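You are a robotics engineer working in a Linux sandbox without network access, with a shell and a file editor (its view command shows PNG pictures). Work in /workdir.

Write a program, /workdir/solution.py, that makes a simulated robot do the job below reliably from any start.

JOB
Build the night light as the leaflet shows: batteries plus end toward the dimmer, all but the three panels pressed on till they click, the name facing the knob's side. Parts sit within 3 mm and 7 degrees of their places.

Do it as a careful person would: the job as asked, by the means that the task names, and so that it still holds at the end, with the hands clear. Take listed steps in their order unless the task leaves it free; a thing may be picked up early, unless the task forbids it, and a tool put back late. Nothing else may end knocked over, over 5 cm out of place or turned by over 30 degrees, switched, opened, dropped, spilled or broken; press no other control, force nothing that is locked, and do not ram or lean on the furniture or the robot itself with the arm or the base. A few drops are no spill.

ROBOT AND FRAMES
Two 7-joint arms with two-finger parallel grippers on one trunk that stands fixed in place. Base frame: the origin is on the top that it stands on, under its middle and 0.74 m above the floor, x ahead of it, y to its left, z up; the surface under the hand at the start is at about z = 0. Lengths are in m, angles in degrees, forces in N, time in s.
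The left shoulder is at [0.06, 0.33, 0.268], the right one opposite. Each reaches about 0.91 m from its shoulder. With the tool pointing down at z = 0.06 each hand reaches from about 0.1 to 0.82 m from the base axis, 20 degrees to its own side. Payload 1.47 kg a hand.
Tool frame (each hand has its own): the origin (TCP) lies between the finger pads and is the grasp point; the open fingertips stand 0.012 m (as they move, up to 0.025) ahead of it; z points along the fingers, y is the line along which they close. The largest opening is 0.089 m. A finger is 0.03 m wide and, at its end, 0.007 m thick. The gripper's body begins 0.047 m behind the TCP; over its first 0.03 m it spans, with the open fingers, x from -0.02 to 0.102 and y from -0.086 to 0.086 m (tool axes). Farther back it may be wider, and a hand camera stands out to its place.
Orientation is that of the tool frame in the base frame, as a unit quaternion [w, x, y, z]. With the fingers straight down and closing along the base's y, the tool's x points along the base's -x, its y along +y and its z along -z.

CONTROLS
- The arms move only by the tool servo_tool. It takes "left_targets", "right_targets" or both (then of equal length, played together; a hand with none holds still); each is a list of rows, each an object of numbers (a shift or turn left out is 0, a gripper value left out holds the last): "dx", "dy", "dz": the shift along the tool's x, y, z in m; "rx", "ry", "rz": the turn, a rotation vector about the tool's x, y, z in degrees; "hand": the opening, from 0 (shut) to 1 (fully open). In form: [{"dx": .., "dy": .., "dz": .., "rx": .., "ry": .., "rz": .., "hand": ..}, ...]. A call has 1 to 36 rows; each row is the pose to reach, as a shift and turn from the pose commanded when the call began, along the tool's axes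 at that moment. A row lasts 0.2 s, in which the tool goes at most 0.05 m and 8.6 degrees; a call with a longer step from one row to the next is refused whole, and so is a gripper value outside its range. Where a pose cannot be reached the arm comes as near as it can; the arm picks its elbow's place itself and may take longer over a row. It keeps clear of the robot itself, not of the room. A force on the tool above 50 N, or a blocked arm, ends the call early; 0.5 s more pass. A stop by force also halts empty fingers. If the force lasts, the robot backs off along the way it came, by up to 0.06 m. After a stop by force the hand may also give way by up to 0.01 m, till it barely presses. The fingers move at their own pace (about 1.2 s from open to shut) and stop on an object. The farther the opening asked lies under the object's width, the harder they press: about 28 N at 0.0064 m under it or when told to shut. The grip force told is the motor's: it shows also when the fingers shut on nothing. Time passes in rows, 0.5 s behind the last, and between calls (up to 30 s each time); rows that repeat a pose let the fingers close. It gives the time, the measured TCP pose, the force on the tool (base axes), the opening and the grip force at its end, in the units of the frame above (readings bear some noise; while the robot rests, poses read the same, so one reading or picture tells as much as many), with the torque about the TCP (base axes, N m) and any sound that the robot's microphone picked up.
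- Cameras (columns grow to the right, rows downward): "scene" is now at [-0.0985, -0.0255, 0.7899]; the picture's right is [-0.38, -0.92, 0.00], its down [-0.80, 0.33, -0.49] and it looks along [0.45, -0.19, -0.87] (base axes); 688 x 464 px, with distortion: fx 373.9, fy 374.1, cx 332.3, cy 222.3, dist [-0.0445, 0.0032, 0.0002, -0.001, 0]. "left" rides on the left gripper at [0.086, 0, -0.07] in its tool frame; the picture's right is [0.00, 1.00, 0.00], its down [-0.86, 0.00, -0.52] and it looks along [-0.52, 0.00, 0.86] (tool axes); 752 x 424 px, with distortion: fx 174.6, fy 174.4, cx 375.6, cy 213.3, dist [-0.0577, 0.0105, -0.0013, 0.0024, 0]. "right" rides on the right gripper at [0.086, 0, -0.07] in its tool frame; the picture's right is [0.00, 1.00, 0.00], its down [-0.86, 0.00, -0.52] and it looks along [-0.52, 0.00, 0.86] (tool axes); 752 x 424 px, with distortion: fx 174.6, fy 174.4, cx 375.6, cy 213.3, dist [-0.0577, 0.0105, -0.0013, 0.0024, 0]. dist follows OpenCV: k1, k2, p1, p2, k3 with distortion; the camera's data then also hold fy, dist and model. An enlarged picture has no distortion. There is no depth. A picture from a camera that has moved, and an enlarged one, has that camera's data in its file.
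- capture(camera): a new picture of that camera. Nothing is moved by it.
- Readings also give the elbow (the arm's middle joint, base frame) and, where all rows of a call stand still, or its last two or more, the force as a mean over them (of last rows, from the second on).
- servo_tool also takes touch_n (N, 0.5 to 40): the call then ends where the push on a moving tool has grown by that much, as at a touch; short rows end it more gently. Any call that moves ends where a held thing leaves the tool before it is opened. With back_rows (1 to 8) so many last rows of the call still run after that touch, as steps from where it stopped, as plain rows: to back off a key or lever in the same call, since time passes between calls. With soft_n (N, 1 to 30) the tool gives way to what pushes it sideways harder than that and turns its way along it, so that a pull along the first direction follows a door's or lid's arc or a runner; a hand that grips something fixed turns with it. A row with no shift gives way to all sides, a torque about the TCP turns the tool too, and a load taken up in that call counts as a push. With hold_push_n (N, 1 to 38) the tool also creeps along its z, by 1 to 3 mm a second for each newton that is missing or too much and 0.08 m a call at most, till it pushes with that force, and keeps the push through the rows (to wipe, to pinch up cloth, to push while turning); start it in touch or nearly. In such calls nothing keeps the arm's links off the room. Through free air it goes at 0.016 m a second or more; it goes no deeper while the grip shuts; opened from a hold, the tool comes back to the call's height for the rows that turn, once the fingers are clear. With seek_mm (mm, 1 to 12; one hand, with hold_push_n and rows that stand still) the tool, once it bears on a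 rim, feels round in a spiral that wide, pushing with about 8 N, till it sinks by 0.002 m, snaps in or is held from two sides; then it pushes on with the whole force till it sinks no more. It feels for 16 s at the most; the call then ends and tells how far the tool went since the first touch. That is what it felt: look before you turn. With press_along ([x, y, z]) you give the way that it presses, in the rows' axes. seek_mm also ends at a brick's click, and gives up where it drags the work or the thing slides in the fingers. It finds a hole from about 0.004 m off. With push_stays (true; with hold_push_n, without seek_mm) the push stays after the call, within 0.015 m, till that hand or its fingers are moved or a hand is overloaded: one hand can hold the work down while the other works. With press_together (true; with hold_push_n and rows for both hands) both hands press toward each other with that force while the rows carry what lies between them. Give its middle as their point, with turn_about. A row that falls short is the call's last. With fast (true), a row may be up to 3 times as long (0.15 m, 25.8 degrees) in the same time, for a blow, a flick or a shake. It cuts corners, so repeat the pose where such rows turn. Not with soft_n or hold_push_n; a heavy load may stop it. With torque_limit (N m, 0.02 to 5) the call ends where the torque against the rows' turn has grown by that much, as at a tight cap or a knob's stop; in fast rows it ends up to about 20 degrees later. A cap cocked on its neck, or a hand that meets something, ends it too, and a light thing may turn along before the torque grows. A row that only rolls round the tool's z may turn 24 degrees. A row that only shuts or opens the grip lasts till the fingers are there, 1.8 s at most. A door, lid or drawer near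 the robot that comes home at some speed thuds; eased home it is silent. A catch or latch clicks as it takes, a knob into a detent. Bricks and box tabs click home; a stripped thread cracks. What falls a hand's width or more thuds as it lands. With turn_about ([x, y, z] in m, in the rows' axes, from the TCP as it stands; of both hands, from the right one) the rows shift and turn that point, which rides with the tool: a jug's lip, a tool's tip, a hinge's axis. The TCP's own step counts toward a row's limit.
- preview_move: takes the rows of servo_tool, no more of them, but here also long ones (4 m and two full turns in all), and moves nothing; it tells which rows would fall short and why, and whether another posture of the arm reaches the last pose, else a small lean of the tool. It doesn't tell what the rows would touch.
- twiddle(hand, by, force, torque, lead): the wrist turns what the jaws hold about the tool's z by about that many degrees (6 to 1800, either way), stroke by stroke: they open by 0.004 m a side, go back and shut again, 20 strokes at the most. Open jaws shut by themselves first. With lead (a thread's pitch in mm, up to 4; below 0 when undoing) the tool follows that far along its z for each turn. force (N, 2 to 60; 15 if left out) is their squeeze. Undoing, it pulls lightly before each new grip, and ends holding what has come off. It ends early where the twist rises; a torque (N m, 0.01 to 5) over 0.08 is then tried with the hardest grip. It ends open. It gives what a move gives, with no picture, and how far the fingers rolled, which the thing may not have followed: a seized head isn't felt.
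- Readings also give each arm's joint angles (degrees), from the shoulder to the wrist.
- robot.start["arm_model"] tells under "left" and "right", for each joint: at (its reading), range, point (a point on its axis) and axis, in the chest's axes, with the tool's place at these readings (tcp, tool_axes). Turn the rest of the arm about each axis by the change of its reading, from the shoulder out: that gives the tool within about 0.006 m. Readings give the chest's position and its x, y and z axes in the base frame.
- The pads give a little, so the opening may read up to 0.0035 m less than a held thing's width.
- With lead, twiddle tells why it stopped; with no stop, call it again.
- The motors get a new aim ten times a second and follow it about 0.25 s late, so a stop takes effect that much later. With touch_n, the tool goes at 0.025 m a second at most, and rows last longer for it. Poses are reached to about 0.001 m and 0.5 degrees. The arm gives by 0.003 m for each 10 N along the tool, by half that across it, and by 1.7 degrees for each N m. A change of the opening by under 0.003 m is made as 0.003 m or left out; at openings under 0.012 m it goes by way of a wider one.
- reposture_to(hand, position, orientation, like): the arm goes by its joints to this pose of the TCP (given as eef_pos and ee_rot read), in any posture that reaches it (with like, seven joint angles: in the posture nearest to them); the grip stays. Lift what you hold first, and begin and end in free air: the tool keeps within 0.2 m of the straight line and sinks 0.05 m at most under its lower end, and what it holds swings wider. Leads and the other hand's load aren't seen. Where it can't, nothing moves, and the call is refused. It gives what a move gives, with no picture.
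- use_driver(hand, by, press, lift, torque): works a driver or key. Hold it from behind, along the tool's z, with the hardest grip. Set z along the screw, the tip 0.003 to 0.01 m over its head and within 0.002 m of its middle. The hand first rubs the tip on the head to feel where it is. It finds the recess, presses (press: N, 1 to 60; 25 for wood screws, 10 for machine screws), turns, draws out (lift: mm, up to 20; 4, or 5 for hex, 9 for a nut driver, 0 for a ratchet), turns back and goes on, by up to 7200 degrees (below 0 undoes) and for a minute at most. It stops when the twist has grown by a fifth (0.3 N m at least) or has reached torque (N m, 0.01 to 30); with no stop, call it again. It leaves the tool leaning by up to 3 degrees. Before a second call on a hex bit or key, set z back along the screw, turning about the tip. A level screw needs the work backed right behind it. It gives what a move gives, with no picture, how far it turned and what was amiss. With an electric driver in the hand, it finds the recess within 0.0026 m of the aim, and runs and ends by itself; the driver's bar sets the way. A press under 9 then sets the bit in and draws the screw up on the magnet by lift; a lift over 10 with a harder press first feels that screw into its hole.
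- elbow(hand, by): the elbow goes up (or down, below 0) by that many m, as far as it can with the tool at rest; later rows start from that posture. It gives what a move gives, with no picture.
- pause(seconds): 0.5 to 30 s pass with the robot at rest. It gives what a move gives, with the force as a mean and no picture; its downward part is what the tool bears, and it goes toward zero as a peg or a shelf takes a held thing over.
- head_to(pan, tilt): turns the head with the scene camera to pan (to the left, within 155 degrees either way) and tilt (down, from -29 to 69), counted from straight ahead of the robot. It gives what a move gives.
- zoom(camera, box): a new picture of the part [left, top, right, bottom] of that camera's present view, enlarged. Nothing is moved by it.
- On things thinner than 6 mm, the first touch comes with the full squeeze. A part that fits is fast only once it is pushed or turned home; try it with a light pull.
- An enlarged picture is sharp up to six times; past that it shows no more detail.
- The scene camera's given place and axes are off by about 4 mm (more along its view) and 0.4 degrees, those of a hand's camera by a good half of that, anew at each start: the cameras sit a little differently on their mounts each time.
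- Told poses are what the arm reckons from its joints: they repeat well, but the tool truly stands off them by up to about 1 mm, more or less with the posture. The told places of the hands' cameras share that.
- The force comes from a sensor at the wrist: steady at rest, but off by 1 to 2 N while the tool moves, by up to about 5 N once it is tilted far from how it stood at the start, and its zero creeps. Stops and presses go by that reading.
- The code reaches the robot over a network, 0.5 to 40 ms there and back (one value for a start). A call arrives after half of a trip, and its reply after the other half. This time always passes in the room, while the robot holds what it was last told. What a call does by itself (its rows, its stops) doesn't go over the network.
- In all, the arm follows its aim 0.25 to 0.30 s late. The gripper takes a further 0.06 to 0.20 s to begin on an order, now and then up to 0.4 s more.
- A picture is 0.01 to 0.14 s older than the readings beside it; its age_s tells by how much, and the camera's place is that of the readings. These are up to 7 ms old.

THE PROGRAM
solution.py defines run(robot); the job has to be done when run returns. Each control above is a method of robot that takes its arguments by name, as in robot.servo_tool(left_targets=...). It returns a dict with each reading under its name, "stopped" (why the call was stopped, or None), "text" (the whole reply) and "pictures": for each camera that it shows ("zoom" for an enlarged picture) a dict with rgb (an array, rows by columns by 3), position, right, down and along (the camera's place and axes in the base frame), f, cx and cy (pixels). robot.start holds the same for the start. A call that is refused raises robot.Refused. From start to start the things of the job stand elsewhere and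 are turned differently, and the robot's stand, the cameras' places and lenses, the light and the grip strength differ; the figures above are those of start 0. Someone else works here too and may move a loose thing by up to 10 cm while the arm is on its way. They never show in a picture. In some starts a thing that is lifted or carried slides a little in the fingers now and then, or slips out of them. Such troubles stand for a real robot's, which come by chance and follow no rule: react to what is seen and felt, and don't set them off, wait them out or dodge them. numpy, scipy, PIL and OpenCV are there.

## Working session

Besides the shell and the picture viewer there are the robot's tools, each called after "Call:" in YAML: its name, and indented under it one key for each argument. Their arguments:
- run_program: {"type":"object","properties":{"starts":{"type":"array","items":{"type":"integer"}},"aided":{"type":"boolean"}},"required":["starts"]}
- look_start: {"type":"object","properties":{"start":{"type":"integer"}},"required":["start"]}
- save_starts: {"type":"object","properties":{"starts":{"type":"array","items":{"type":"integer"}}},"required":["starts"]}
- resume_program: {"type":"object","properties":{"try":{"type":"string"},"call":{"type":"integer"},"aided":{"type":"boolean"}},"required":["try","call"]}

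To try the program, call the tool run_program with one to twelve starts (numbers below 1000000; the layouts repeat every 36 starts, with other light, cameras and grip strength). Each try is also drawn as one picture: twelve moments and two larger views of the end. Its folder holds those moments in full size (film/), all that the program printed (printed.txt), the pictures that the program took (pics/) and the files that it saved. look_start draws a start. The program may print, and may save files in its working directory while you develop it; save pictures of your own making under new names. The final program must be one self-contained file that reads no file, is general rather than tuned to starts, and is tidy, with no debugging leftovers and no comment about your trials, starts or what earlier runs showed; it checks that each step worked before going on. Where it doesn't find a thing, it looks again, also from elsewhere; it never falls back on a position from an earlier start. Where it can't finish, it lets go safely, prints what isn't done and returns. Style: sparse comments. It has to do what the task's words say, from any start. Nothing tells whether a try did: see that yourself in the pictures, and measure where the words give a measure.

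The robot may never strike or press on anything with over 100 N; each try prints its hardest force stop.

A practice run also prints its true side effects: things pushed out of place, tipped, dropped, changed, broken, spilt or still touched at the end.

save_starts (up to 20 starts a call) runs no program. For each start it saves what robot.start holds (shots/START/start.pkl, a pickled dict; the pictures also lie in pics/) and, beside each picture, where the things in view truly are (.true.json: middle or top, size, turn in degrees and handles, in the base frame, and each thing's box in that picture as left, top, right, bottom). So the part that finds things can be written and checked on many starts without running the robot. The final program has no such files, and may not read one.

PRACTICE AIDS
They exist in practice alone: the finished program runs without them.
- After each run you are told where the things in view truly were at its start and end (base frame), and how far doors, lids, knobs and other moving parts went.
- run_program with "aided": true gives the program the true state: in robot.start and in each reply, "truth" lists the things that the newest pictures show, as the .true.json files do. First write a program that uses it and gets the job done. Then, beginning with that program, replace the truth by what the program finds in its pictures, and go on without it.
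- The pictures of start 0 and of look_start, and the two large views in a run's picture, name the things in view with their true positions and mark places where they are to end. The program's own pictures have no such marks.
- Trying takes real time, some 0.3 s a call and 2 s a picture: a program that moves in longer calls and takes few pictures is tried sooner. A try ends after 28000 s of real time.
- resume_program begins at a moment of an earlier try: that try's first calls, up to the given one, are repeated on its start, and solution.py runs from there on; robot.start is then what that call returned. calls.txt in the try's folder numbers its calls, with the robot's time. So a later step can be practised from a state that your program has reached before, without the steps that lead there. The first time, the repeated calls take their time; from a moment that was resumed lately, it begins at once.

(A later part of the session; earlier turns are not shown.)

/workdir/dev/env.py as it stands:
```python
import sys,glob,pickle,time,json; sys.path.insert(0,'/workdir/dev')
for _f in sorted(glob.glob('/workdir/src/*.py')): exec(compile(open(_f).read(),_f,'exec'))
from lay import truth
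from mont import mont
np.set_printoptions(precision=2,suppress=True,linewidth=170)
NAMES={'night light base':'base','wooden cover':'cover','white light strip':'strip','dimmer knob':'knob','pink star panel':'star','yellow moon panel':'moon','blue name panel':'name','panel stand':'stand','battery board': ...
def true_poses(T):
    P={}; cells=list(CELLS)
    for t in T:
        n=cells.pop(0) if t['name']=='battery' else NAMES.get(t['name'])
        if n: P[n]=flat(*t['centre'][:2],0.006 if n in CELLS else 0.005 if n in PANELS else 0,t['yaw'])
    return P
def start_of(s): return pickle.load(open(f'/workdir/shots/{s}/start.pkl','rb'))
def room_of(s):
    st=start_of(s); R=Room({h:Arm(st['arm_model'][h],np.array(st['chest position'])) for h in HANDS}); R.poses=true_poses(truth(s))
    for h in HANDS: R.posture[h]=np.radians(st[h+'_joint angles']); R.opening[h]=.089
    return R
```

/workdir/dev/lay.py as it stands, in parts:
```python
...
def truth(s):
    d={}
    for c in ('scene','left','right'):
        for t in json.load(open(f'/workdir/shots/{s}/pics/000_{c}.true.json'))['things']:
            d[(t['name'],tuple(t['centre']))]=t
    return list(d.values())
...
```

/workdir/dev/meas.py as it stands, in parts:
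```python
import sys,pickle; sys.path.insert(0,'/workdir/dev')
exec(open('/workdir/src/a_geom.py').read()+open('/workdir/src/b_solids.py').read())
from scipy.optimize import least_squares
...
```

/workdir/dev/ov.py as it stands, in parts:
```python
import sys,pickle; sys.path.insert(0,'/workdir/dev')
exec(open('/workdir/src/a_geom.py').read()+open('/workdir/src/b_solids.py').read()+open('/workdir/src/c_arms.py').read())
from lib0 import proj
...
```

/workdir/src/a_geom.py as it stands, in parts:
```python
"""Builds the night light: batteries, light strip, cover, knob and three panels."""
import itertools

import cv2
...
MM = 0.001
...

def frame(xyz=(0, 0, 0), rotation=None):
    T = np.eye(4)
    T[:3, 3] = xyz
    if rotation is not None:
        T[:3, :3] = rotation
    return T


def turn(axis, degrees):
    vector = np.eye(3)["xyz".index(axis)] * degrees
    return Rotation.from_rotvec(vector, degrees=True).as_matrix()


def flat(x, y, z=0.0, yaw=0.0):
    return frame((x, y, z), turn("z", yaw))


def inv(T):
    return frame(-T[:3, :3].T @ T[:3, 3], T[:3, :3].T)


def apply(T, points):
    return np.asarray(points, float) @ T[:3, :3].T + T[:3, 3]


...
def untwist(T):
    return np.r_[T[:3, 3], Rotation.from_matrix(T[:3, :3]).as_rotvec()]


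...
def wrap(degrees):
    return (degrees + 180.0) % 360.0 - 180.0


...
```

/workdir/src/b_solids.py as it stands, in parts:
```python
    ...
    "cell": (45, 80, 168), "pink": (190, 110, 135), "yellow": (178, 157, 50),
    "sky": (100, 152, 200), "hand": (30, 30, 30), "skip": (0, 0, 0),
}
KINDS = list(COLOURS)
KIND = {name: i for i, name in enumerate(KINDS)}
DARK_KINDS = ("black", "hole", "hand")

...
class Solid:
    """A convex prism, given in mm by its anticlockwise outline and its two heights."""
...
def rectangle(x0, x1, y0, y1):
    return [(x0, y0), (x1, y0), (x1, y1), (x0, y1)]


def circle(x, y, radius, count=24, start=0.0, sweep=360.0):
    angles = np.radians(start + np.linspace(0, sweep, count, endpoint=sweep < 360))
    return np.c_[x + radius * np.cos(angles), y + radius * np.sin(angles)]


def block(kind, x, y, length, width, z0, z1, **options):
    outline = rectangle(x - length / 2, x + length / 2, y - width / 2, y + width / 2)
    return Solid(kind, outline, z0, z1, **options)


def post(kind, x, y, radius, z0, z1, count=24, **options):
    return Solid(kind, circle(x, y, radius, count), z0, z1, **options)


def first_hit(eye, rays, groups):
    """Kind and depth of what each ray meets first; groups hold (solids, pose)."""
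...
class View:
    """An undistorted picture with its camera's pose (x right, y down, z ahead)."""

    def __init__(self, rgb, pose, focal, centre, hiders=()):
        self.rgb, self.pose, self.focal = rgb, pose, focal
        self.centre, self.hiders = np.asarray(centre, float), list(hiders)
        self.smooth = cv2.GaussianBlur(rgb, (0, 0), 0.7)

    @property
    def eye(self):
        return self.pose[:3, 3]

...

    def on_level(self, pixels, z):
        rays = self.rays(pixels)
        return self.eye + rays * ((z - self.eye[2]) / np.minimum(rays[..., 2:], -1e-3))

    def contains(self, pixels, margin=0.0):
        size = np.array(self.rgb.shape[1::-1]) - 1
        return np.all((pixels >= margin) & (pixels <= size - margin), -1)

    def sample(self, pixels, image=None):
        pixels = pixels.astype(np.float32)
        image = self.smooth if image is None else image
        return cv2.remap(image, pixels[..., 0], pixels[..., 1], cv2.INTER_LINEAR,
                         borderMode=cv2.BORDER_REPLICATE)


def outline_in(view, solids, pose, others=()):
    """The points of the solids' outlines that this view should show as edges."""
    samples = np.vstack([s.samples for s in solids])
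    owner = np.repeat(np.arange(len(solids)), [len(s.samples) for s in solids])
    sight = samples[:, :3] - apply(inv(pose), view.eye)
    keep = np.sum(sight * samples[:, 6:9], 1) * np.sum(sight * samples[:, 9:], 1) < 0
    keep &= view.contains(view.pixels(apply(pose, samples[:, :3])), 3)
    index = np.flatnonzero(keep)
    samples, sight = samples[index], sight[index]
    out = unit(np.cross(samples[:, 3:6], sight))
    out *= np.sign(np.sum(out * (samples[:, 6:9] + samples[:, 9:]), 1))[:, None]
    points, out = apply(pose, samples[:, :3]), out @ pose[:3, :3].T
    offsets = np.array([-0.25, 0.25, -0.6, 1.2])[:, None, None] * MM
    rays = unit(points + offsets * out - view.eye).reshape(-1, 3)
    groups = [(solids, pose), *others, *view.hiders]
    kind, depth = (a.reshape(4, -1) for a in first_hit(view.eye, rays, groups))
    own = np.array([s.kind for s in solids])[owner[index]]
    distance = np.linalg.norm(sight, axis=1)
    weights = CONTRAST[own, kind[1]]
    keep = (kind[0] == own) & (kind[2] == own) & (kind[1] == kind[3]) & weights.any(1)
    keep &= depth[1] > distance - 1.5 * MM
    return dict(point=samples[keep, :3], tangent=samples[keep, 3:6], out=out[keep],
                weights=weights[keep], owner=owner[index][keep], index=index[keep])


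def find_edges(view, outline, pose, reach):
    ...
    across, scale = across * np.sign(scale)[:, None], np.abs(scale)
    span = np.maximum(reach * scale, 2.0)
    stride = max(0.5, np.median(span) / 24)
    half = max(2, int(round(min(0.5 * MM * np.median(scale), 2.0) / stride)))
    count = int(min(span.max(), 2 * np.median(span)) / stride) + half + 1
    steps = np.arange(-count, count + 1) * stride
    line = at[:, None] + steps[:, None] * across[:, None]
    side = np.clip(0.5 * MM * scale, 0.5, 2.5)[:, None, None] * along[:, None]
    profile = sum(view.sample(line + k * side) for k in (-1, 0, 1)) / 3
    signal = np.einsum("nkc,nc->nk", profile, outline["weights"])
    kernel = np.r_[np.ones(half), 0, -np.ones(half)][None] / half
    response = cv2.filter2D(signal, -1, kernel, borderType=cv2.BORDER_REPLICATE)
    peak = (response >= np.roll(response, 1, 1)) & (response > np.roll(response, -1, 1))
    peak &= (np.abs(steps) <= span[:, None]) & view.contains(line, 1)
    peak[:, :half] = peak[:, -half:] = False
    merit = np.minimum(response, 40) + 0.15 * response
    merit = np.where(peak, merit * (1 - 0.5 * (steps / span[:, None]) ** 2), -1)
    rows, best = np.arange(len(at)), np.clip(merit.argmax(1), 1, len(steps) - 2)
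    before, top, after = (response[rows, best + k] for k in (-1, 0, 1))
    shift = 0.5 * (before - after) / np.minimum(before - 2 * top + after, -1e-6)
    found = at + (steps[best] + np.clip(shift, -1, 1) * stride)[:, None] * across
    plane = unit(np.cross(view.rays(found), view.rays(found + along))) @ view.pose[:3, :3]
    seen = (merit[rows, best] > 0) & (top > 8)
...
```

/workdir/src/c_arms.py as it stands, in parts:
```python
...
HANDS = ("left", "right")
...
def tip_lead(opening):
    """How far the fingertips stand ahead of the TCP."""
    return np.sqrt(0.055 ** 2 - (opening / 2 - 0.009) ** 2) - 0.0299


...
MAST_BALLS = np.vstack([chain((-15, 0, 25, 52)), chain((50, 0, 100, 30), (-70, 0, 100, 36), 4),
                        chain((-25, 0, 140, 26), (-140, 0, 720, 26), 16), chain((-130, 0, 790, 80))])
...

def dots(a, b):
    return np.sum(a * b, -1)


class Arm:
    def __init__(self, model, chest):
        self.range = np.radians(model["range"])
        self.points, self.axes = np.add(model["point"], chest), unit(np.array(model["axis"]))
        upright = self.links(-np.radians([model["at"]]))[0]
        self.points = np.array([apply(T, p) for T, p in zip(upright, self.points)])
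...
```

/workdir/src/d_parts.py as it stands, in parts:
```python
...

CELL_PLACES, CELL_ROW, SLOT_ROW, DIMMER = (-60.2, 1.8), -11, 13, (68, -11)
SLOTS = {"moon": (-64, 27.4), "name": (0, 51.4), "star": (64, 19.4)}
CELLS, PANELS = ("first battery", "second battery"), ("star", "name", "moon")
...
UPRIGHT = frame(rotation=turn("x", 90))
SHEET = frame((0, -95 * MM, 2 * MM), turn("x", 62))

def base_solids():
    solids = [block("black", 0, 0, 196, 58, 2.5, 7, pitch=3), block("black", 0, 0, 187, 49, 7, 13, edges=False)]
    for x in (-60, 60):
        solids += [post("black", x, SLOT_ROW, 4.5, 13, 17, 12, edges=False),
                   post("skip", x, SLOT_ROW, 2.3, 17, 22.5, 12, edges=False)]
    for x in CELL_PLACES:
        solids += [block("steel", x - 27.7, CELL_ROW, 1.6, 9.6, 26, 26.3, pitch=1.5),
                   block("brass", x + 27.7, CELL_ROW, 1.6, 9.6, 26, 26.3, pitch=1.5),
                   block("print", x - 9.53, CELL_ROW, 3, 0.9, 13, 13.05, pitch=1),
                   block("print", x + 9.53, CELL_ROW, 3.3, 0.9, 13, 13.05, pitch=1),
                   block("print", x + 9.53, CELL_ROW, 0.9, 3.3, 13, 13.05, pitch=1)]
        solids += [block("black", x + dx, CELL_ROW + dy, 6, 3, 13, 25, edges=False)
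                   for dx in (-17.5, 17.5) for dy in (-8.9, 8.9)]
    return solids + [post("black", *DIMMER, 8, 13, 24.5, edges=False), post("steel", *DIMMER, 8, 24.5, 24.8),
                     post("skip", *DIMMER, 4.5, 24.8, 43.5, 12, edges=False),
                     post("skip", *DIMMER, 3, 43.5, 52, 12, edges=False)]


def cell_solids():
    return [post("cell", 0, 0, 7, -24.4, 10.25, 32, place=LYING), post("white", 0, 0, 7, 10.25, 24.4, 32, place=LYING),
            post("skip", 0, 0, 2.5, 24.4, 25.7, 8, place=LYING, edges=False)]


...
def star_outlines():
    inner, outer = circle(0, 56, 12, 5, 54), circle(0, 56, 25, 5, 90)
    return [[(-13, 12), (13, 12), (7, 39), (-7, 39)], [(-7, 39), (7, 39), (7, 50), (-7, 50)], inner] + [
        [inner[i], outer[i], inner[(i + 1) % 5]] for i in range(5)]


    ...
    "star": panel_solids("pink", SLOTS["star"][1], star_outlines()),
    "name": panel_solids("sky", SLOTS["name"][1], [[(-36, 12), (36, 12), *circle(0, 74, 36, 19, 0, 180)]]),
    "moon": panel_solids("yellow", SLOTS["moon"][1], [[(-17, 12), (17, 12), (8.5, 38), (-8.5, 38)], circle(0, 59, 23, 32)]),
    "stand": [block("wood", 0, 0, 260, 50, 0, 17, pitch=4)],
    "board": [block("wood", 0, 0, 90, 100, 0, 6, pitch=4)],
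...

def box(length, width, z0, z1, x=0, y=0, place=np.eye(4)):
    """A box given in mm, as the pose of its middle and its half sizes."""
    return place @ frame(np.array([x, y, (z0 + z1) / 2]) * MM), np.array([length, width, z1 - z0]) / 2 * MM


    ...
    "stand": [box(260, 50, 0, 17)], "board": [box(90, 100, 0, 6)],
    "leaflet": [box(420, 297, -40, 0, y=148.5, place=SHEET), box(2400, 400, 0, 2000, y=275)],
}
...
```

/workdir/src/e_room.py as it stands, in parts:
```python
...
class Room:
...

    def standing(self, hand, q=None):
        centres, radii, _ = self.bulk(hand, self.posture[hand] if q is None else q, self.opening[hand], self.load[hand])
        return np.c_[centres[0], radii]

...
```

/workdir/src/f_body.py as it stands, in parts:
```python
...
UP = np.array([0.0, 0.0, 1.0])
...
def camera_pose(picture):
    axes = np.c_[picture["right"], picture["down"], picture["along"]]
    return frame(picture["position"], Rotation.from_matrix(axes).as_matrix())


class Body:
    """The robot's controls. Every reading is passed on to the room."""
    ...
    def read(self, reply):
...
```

View /workdir/pics/m.png

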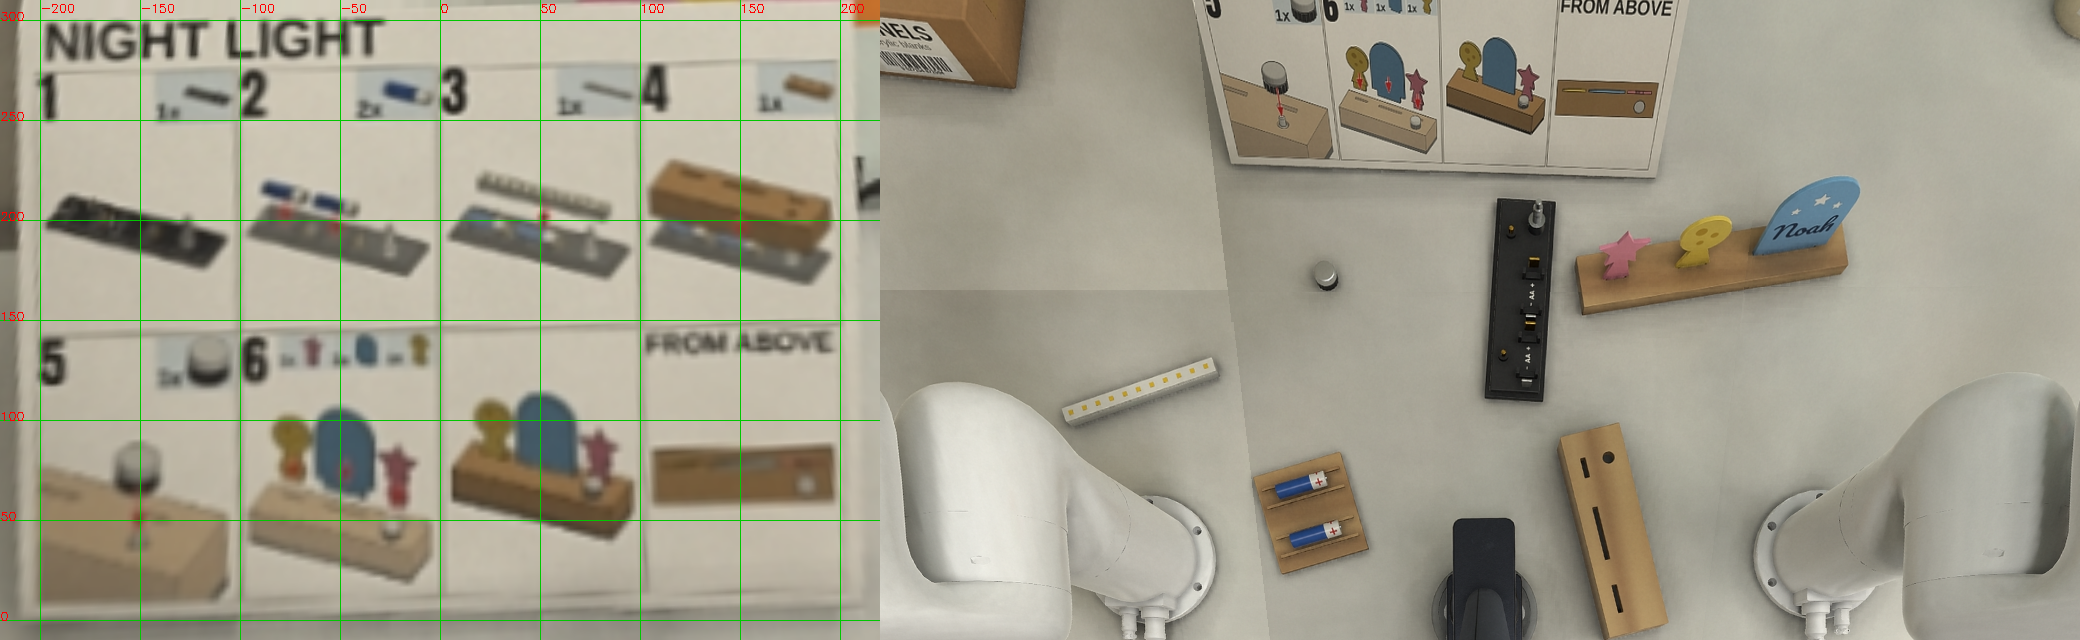

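```bash
cd /workdir; python3 - <<'E'
import re
s=open('src/b_solids.py').read()
s=s.replace('''    def __init__(self, rgb, pose, focal, centre, hiders=()):
        self.rgb, self.pose, self.focal = rgb, pose, focal
        self.centre, self.hiders = np.asarray(centre, float), list(hiders)
        self.smooth = cv2.GaussianBlur(rgb, (0, 0), 0.7)
''','''    def __init__(self, rgb, pose, focal, centre):
        self.rgb, self.pose, self.focal, self.centre = rgb, pose, focal, np.asarray(centre, float)
        self.smooth = cv2.GaussianBlur(rgb, (0, 0), 0.7)
        self.clear = np.ones(rgb.shape[:2], np.float32)
''')
s=s.replace('''    def on_level(self, pixels, z):
        rays = self.rays(pixels)
        return self.eye + rays * ((z - self.eye[2]) / np.minimum(rays[..., 2:], -1e-3))

    def contains(self, pixels, margin=0.0):
        size = np.array(self.rgb.shape[1::-1]) - 1
        return np.all((pixels >= margin) & (pixels <= size - margin), -1)

    def sample(self, pixels, image=None):
        pixels = pixels.astype(np.float32)
        image = self.smooth if image is None else image
        return cv2.remap(image, pixels[..., 0], pixels[..., 1], cv2.INTER_LINEAR,
                         borderMode=cv2.BORDER_REPLICATE)
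''','''    def sample(self, pixels, image):
        u, v = np.atleast_2d(*np.moveaxis(np.clip(pixels, -9, 9999).astype(np.float32), -1, 0))
        return cv2.remap(image, u, v, cv2.INTER_LINEAR).reshape(pixels.shape[:-1] + image.shape[2:])

    def shows(self, pixels):
        return self.sample(pixels, self.clear) > 0.99

    def hide_balls(self, balls):
        height, width = self.clear.shape
        rays = self.rays(np.moveaxis(np.mgrid[2:width:4, 2:height:4], 0, -1))
        to = balls[:, :3] - self.eye
        tangent = np.sqrt(np.maximum(dots(to, to) - balls[:, 3] ** 2, 1e-6))
        free = np.all(rays @ to.T < tangent, -1).T.astype(np.float32)
        self.clear *= cv2.resize(free, (width, height), interpolation=cv2.INTER_NEAREST)

    def hide_solids(self, solids, pose):
        for solid in solids:
            pixels = np.clip(self.pixels(apply(pose, solid.corners)), -2e4, 2e4)
            cv2.fillConvexPoly(self.clear, cv2.convexHull(pixels.round().astype(np.int32)), 0)

    @functools.cached_property
    def likeness(self):
        """How much each pixel looks like each coloured kind, taking the most of the picture for grey."""
        usable = self.smooth[::4, ::4][self.clear[::4, ::4] > 0]
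        grey = np.median(usable[usable.sum(1) >= np.median(usable.sum(1))], 0) if len(usable) > 50 else 160.0
        hue, colour, light = cv2.split(cv2.cvtColor(np.float32(self.smooth / np.maximum(grey, 1)), cv2.COLOR_RGB2HSV))
        maps = {"black": ramp(light, 0.6, 0.4) * ramp(colour, 0.55, 0.35)}
        for kind, (middle, half, least) in HUES.items():
            maps[kind] = ramp(np.abs(wrap(hue - middle)), half + 5, half) * ramp(colour, least - 0.1, least)
            maps[kind] *= ramp(light, 0.12, 0.22)
        return maps
''')
s=s.replace('keep &= view.contains(view.pixels(apply(pose, samples[:, :3])), 3)','keep &= view.shows(view.pixels(apply(pose, samples[:, :3])))')
s=s.replace('groups = [(solids, pose), *others, *view.hiders]\n    kind, depth = (a.reshape(4, -1) for a in first_hit(view.eye, rays, groups))','kind, depth = (a.reshape(4, -1) for a in first_hit(view.eye, rays, [(solids, pose), *others]))')
s=s.replace('view.sample(line + k * side)','view.sample(line + k * side, view.smooth)')
s=s.replace('''    peak &= (np.abs(steps) <= span[:, None]) & view.contains(line, 1)
''','''    peak &= (np.abs(steps) <= span[:, None]) & (cv2.erode(np.uint8(view.shows(line)), np.ones((1, 2 * half + 1))) > 0)
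''')
s=s.replace('''"sky": (100, 152, 200), "hand": (30, 30, 30), "skip": (0, 0, 0),
}''','''"sky": (100, 152, 200), "skip": (0, 0, 0),
}
# Hue in degrees, how far it may stray, and the least saturation.
HUES = {"wood": (30, 11, 0.3), "led": (45, 11, 0.33), "yellow": (52, 8, 0.45), "pink": (342, 18, 0.25),
        "sky": (204, 9, 0.3), "cell": (221, 10, 0.5)}''')
s=s.replace('DARK_KINDS = ("black", "hole", "hand")','DARK_KINDS = ("black", "hole")')
open('src/b_solids.py','w').write(s)
s=open('src/a_geom.py').read()
s=s.replace('import itertools\n','import functools\nimport itertools\n').replace('''def frame(xyz''','''def dots(a, b):
    return np.sum(a * b, -1)


def ramp(x, zero, one):
    return np.clip((x - zero) / (one - zero), 0, 1)


def frame(xyz''')
open('src/a_geom.py','w').write(s)
s=open('src/c_arms.py').read()
s=s.replace('''def dots(a, b):
    return np.sum(a * b, -1)


''','')
open('src/c_arms.py','w').write(s)
s=open('src/d_parts.py').read()
a=s.index('def base_solids'); b=s.index('def cell_solids')
s=s[:a]+'''def base_solids():
    solids = [block("black", 0, 0, 196, 58, 2.1, 6.45, pitch=3), block("black", 0, 0, 186, 48, 6, 12.65, edges=False)]
    for x in (-60, 60):
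        solids += [post("skip", x, SLOT_ROW, 2.3, 12, 22.5, 12, edges=False)]
    for x in CELL_PLACES:
        for kind, dx in (("steel", -27.72), ("brass", 27.72)):
            solids += [block(kind, x + dx, CELL_ROW, 1.6, 9.6, 26.1, 26.4, pitch=1.5),
                       block("skip", x + dx, CELL_ROW, 1.7, 9.7, 12, 26.1, edges=False)]
        for dx, length, width in ((-9.53, 3, 0.9), (9.53, 3.3, 0.9), (9.53, 0.9, 3.3)):
            solids += [block("print", x + dx, CELL_ROW, length, width, 12.65, 12.7, pitch=1)]
        solids += [block("black", x + dx, CELL_ROW + dy, 6, 3, 12, 25, edges=False)
                   for dx in (-17.5, 17.5) for dy in (-8.9, 8.9)]
    return solids + [post("black", *DIMMER, 7.9, 12, 24.25, edges=False), post("steel", *DIMMER, 8.08, 24.25, 24.55),
                     post("skip", *DIMMER, 4.6, 24.55, 43.5, 12, edges=False),
                     post("skip", *DIMMER, 3.1, 43.5, 52, 12, edges=False)]


'''+s[b:]
s=s.replace('(-60.2, 1.8)','(-60.1, 1.95)').replace('circle(0, 56, 12, 5, 54), circle(0, 56, 25, 5, 90)','circle(0, 56, 11.85, 5, 54), circle(0, 56, 24.7, 5, 90)')
s=s.replace('[[(-36, 12), (36, 12), *circle(0, 74, 36, 19, 0, 180)]]','[[(-35.7, 12), (35.7, 12), *circle(0, 74.2, 35.7, 19, 0, 180)]]').replace('circle(0, 59, 23, 32)','circle(0, 59.1, 22.85, 32)')
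s=s.replace('block("wood", 0, 0, 260, 50, 0, 17, pitch=4)','block("wood", 0, 0, 260, 50, 0, 16.5, pitch=4)')
s=s.replace('box(2400, 400, 0, 2000, y=275)','box(2400, 400, 0, 2000, y=285)')
s=s.replace('''def box(length''','''def finger_solids(opening):
    """The pad, core and outer step of both fingers in the tool frame; the links behind them are skipped."""
    half, tip = opening / 2 / MM, tip_lead(opening) / MM
    pieces = (("black", -14.5, 13.26, 0, 2.3, -35.6, -0.9), ("black", -13.5, 15.7, 2.2, 7.02, -37, -1.9),
              ("black", -8, 7.63, 6, 13.98, -37, -10.9), ("skip", -19, 19, 4, 45, -70, -35),
              ("skip", -19, 19, -4, 5, -70, -34))
    return [Solid(kind, rectangle(x0, x1, *sorted((side * (half + y0), side * (half + y1)))), tip + z0, tip + z1,
                  pitch=1.5, edges=kind != "skip") for side in (-1, 1) for kind, x0, x1, y0, y1, z0, z1 in pieces]


def hand_solids(opening):
    """Generous shapes of what a hand's camera sees of the hand."""
    half, tip = opening / 2 / MM, tip_lead(opening) / MM
    pieces = ((-16, 16.5, -0.3, 8, tip - 39, tip), (-9, 9, 0, 15, tip - 39, tip - 9.5),
              (-20, 20, 2, 23, tip - 50, tip - 29), (-20, 20, -half / 2 + 2, 52, -70, tip - 47))
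    return [block("skip", 0, 0, 46, 130, -80, -43, edges=False)] + [
        Solid("skip", rectangle(x0, x1, *sorted((side * (half + y0), side * (half + y1)))), z0, z1, edges=False)
        for side in (-1, 1) for x0, x1, y0, y1, z0, z1 in pieces]


def box(length''')
open('src/d_parts.py','w').write(s)
E
cat > src/g_search.py <<'E'


# ---------------------------------------------------------------- finding things in pictures

def marks(kind, inside, outside, place=np.eye(4)):
    """Points in mm that should, and that should not, look like kind; each set weighs one in all."""
    return [(kind, point, sign / len(points)) for points, sign in ((inside, 1), (outside, -1))
            for point in apply(place, np.reshape(points, (-1, 3)) * MM)]


def patch(kind, length, width, z, x=0.0, y=0.0, rim=7.0):
    along = x + np.linspace(-1, 1, int(length / 25) + 3) * (length / 2 - 4)
    across = y + np.linspace(-1, 1, int(width / 20) + 1 + (width > 20)) * (width / 2 - 4) * (width > 20)
    outside = [(a, y + side * (width / 2 + rim), z) for a in along for side in (-1, 1)]
    outside += [(x + side * (length / 2 + rim), b, z) for b in across for side in (-1, 1)] * 2
    return marks(kind, [(a, b, z) for a in along for b in across], outside)


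def on_face(points):
    return [(u, v, 0) for u, v in points]


def leaflet_marks():
    blank = on_face([(-150, 235), (-150, 160), (-50, 160), (50, 160), (150, 155), (145, 110), (145, 30), (50, 22),
                     (-185, 105), (-115, 95), (90, 115), (50, 240), (140, 245)])
    wood = on_face([(120, 215), (145, 210), (170, 203), (115, 68), (140, 66), (165, 66), (20, 68), (45, 62),
                    (70, 54), (-180, 45), (-150, 28), (-125, 40)])
    black = on_face([(-180, 201), (-165, 198), (-150, 194), (-138, 189), (-120, 186)])
    sky = on_face([(-48, 94), (-55, 80), (53, 102), (53, 85)])
    found = marks("wood", wood, blank, SHEET) * 2 + marks("black", black, blank, SHEET) + marks("sky", sky, blank, SHEET)
    return [(kind, point, weight / 4) for kind, point, weight in found]


def panel_marks(kind, height, radius):
    inside = [(0, 20), (0, 34), *circle(0, height, 0.45 * radius, 5, 90)]
    outside = [(-radius - 6, 20), (radius + 6, 20), *circle(0, height, radius + 7, 5, -20, 220)]
    return marks(kind, on_face(inside), on_face(outside), UPRIGHT)


def round_about(radius, z, count=10):
    return [(x, y, z) for x, y in circle(0, 0, radius, count)]


MARKS = {
    "base": patch("black", 196, 58, 8), "cover": patch("wood", 196, 58, 34, rim=12),
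    "stand": patch("wood", 260, 50, 14, rim=10), "board": patch("wood", 90, 100, 6),
    **dict.fromkeys(CELLS, patch("cell", 34.6, 14, 8, x=-7.1, rim=5)),
    "strip": marks("led", [(14 * i, 0, 13.6) for i in range(-5, 6)],
                   [(14 * i, y, 13.6) for i, y in ((-6, 0), (6, 0), *itertools.product((-4, 0, 4), (-1, 1)))
                    for y in [12 * y]]),
    "knob": marks("black", round_about(9, 4) * 1, round_about(21, 4)),
    "star": panel_marks("pink", 56, 22), "moon": panel_marks("yellow", 59, 23), "name": panel_marks("sky", 74, 36),
    "leaflet": leaflet_marks(),
}
THICKENED = {"strip": 1, "knob": 1}


def candidates(views, name, area, rest=np.eye(4), yaws=range(0, 360, 5), count=4):
    """The likeliest poses, with their merits, of a thing that rests somewhere in area (x0, x1, y0, y1)."""
    step = 0.004 if name == "leaflet" else 0.002
    probes = [(kind, apply(rest, point), weight) for kind, point, weight in MARKS[name]]
    pad = int(max(np.hypot(*point[:2]) for _, point, _ in probes) / step) + 2
    xs, ys = np.arange(area[0], area[1], step), np.arange(area[2], area[3], step)
    grid = np.stack(np.meshgrid(np.arange(-pad, len(xs) + pad) * step + xs[0],
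                                np.arange(-pad, len(ys) + pad) * step + ys[0], [0.0], indexing="ij"), -1)[:, :, 0]

    @functools.cache
    def level(kind, z):
        total, seen = 0.0, 1e-6
        for view in views:
            pixels = view.pixels(grid + z * UP)
            clear = view.sample(pixels, view.clear)
            total, seen = total + clear * view.sample(pixels, view.likeness[kind]), seen + clear
        return cv2.dilate(total / seen, None, iterations=THICKENED.get(name, 0))

    best, best_yaw = np.full((len(xs), len(ys)), -1.0), np.zeros((len(xs), len(ys)))
    for yaw in yaws:
        merit, spin = np.zeros(best.shape, np.float32), turn("z", yaw)
        for kind, point, weight in probes:
            i, j = pad + np.round((spin @ point)[:2] / step).astype(int)
            merit += np.float32(weight) * level(kind, round(point[2] / step) * step)[i:i + len(xs), j:j + len(ys)]
        merit = cv2.GaussianBlur(merit, (0, 0), 1.0)
        best_yaw[merit > best] = yaw
        best = np.maximum(best, merit)
    found = []
    for _ in range(count):
        i, j = np.unravel_index(best.argmax(), best.shape)
        found.append((best[i, j], flat(xs[i], ys[j], 0, best_yaw[i, j]) @ rest))
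        best[max(i - 10, 0):i + 11, max(j - 10, 0):j + 11] = -1
    return found
E
cat > src/h_eyes.py <<'E'


class Eyes:
    """Takes pictures as views, with the robot itself masked out."""

    def __init__(self, body):
        self.body, self.room = body, body.room
        self.lens = body.robot.start["pictures"]
        self.head = camera_pose(self.lens["scene"])
        self.mount = {hand: inv(body.tool[hand]) @ camera_pose(self.lens[hand]) for hand in HANDS}

    def pose(self, camera):
        return self.body.tool[camera] @ self.mount[camera] if camera in HANDS else self.head

    def view(self, camera, picture):
        rgb, focal, centre = picture["rgb"], picture["f"], (picture["cx"], picture["cy"])
        if "dist" in picture:
            lens = np.array([[focal, 0, centre[0]], [0, focal, centre[1]], [0, 0, 1]])
            rgb = cv2.undistort(rgb, lens, np.asarray(picture["dist"], float))
        view = View(rgb.astype(np.float32), self.pose(camera), focal, centre)
        balls = [MAST_BALLS[:-2]]
        for hand in HANDS:
            standing = self.room.standing(hand, load=False)
            balls.append(standing[:np.sum(self.room.arms[hand].ball_link < 5)] if hand == camera else standing)
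        view.hide_balls(np.vstack(balls))
        if camera in HANDS:
            view.hide_solids(hand_solids(self.room.opening[camera]), self.body.tool[camera])
        return view
E
sed -i 's/    def standing(self, hand, q=None):/    def standing(self, hand, q=None, load=True):/; s/        centres, radii, _ = self.bulk(hand, self.posture\[hand\] if q is None else q, self.opening\[hand\], self.load\[hand\])/        q = self.posture[hand] if q is None else q\n        centres, radii, _ = self.bulk(hand, q, self.opening[hand], load and self.load[hand])/' src/e_room.py
cd dev; cat > t5.py <<'E'
from env import *
class Fake:
    def __init__(s,st): s.start=st
ims=[]
for s in range(36):
    b=Body(Fake(start_of(s))); e=Eyes(b); t0=time.time()
    V=[e.view(c,p) for c,p in b.robot.start['pictures'].items()]; T=true_poses(truth(s))['leaflet']; line=f'{s:2d}'
    for vs in (V,V[:1],V[1:2],V[2:]):
        C=candidates(vs,'leaflet',(.25,.85,-.6,.6),yaws=range(-150,-25,2),count=3); d=untwist(inv(T)@C[0][1])
        line+=f' | {C[0][0]:.2f} {C[1][0]:.2f} {C[2][0]:.2f} e {d[0]*1e3:4.0f} {d[1]*1e3:4.0f} {np.degrees(d[5]):3.0f}'
    print(line,round(time.time()-t0,1),flush=True)
    if s in(3,10,23): ims+=[cv2.resize(np.uint8(v.rgb*(.45+.55*v.clear[...,None]))[:,:,::-1],(620,380)) for v in V]
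cv2.imwrite('../pics/m.png',np.vstack([np.hstack(ims[i:i+3]) for i in(0,3,6)]))
E
python3 t5.py
```

```text
 0 | 0.83 0.32 0.31 e   -1   -2  -1 | 0.79 0.37 0.32 e   -5    6   1 | 0.77 0.36 0.33 e    3   -2  -1 | 0.83 0.33 0.29 e   -1   -6  -1 1.5
 1 | 0.78 0.33 0.33 e    1   -7   0 | 0.75 0.33 0.29 e   -8  -14   0 | 0.84 0.41 0.35 e    1   -7   0 | 0.85 0.39 0.31 e    2   -3   0 1.4
 2 | 0.86 0.39 0.35 e    5   -3  -2 | 0.88 0.44 0.38 e    5   -7   0 | 0.80 0.37 0.35 e    5   -3  -2 | 0.86 0.36 0.32 e    1   -7   0 1.4
 3 | 0.86 0.35 0.29 e    2   -2  -1 | 0.87 0.34 0.32 e    2   -2  -1 | 0.66 0.33 0.32 e   -1    1  -1 | 0.62 0.30 0.29 e   -3   -2  -1 1.4
 4 | 0.72 0.32 0.29 e   -1   -1  -1 | 0.68 0.35 0.35 e   -1    7  -1 | 0.78 0.39 0.34 e   11   -9  -1 | 0.79 0.35 0.33 e   -5   -9  -1 1.4
 5 | 0.87 0.36 0.35 e    4   -2  -1 | 0.74 0.44 0.41 e   -0    6  -1 | 0.88 0.37 0.33 e    4   -2  -1 | 0.88 0.44 0.33 e    4   -6  -1 1.3
 6 | 0.85 0.33 0.33 e    6   -2   0 | 0.70 0.43 0.38 e    2  -10   0 | 0.72 0.44 0.35 e   10   -2   0 | 0.79 0.44 0.37 e    2   -2   0 1.4
 7 | 0.73 0.31 0.30 e    5    1  -1 | 0.85 0.33 0.31 e    1   13   1 | 0.73 0.32 0.32 e    1    1  -1 | 0.86 0.34 0.31 e    5   -3  -1 1.4
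 8 | 0.87 0.33 0.32 e   -3   -0  -1 | 0.67 0.33 0.31 e   -7   -5   1 | 0.83 0.35 0.35 e    1   -4  -1 | 0.84 0.37 0.33 e    1   -4  -1 1.4
 9 | 0.89 0.34 0.31 e    3   -4  -1 | 0.86 0.39 0.35 e    3   -4  -1 | 0.90 0.37 0.36 e    3   -4  -1 | 0.87 0.39 0.36 e    3   -4  -1 1.3
10 | 0.81 0.29 0.27 e    1    1   0 | 0.72 0.31 0.30 e    4   10   0 | 0.81 0.31 0.30 e    1   -3   0 | 0.84 0.41 0.34 e    5   -2   0 1.3
11 | 0.83 0.35 0.31 e   -0   -8   0 | 0.67 0.46 0.35 e   -4   -8   0 | 0.68 0.33 0.33 e   -0   -4   0 | 0.85 0.34 0.30 e    4   -8  -2 1.3
12 | 0.80 0.35 0.33 e    2   -1   0 | 0.78 0.47 0.37 e   -6    7   0 | 0.65 0.40 0.38 e    2   -1   0 | 0.82 0.42 0.36 e    2   -1   0 1.4
13 | 0.85 0.34 0.34 e   -0   -6  -1 | 0.78 0.36 0.35 e   -3   -9  -1 | 0.50 0.32 0.28 e    5  -12  -1 | 0.85 0.39 0.37 e    2   -3  -1 1.3
14 | 0.87 0.35 0.33 e    2   -1  -1 | 0.76 0.37 0.36 e   -2    3   1 | 0.89 0.35 0.31 e    6   -5  -1 | 0.84 0.39 0.35 e    2   -5  -1 1.3
15 | 0.73 0.30 0.27 e   -0   -6   0 | 0.85 0.34 0.33 e    0  -14   0 | 0.64 0.34 0.33 e    3   -2   0 | 0.84 0.42 0.36 e   -1   -2   0 1.3
16 | 0.75 0.31 0.29 e    3    4   0 | 0.74 0.33 0.31 e    0   12   0 | 0.83 0.35 0.33 e    2   -0   0 | 0.78 0.30 0.28 e   -2    0   0 1.4
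17 | 0.81 0.31 0.28 e    3   -1  -1 | 0.87 0.38 0.34 e   -0    1  -1 | 0.29 0.26 0.25 e  742 -177 -21 | 0.77 0.30 0.30 e    3   -1  -1 1.3
18 | 0.80 0.35 0.30 e    4   -2  -2 | 0.88 0.45 0.38 e    0   -2  -2 | 0.82 0.34 0.29 e    8   -2  -2 | 0.80 0.36 0.33 e    0   -2  -2 1.3
19 | 0.78 0.48 0.45 e   -4   -2   1 | 0.88 0.49 0.48 e   -0    2  -1 | 0.85 0.38 0.36 e    4   -6  -1 | 0.80 0.35 0.33 e  -12   -7   1 1.3
20 | 0.83 0.36 0.35 e   -1   -1  -1 | 0.85 0.40 0.38 e    3   -1  -1 | 0.86 0.40 0.36 e   -1   -5  -1 | 0.80 0.44 0.33 e   -9   -4   1 1.4
21 | 0.84 0.33 0.32 e    2   -2   1 | 0.83 0.45 0.35 e    1    6   1 | 0.71 0.32 0.32 e   -2   -2   1 | 0.90 0.42 0.30 e    2   -2   1 1.4
22 | 0.84 0.35 0.31 e   -2   -1  -1 | 0.77 0.47 0.36 e   -6   -2  -1 | 0.64 0.40 0.40 e    2   -1  -1 | 0.84 0.35 0.35 e   -2   -1  -1 1.4
23 | 0.78 0.34 0.32 e   -1    0  -1 | 0.81 0.31 0.31 e   -1    0  -1 | 0.63 0.34 0.33 e    4   -6  -1 | 0.41 0.39 0.33 e   -1    0  -1 1.3
24 | 0.86 0.33 0.31 e    1    1  -2 | 0.88 0.43 0.38 e    1    1  -2 | 0.88 0.37 0.32 e    5    1  -2 | 0.70 0.38 0.31 e   -3   -3   0 1.4
25 | 0.81 0.32 0.32 e   -1   -1   0 | 0.85 0.35 0.34 e    3   -5   0 | 0.84 0.36 0.31 e   -5    3   0 | 0.71 0.32 0.29 e   -6   -9   0 1.5
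26 | 0.86 0.32 0.29 e    1   -3  -1 | 0.88 0.38 0.33 e    1   -3  -1 | 0.83 0.35 0.34 e    1   -3  -1 | 0.83 0.42 0.42 e   -3   -7  -1 1.5
27 | 0.85 0.34 0.33 e    2   -3  -1 | 0.78 0.37 0.34 e   -2    1  -1 | 0.86 0.34 0.31 e    6   -3  -1 | 0.86 0.38 0.35 e   -2   -3   1 1.6
28 | 0.79 0.37 0.32 e    0   -7   1 | 0.87 0.53 0.43 e    4  -11  -1 | 0.82 0.39 0.33 e    5   -3  -1 | 0.76 0.37 0.35 e   -4   -7   1 1.5
29 | 0.80 0.30 0.28 e    2   -6  -1 | 0.65 0.33 0.30 e    3  -10  -1 | 0.68 0.29 0.29 e    6   -5  -1 | 0.90 0.37 0.35 e   -2   -6  -1 1.5
30 | 0.84 0.34 0.32 e    0   -5   1 | 0.72 0.45 0.40 e    4   -9   1 | 0.75 0.36 0.34 e    0   -1  -1 | 0.70 0.38 0.37 e    0   -5  -1 1.3
31 | 0.88 0.39 0.38 e    1   -3   0 | 0.68 0.43 0.41 e    1    5   0 | 0.89 0.36 0.32 e    1   -3   0 | 0.90 0.44 0.32 e    1   -3   0 1.3
32 | 0.86 0.36 0.32 e    1   -4  -1 | 0.75 0.46 0.45 e   -3   -8  -1 | 0.67 0.31 0.31 e    1   -4  -1 | 0.74 0.45 0.40 e   -3   -8   1 1.3
33 | 0.83 0.37 0.31 e    4   -1  -1 | 0.87 0.36 0.34 e    0    3  -1 | 0.84 0.39 0.37 e    4   -5  -1 | 0.70 0.41 0.30 e    4   -1  -1 1.4
34 | 0.80 0.35 0.29 e   -1   -6   1 | 0.74 0.39 0.35 e   -2  -14  -1 | 0.76 0.35 0.34 e   -1   -2   1 | 0.67 0.35 0.35 e   -5   -6   1 1.3
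35 | 0.83 0.41 0.38 e    3   -1   0 | 0.87 0.46 0.44 e    7   -1   0 | 0.83 0.37 0.33 e   -1   -1  -2 | 0.81 0.36 0.33 e    3   -1   0 1.4
```

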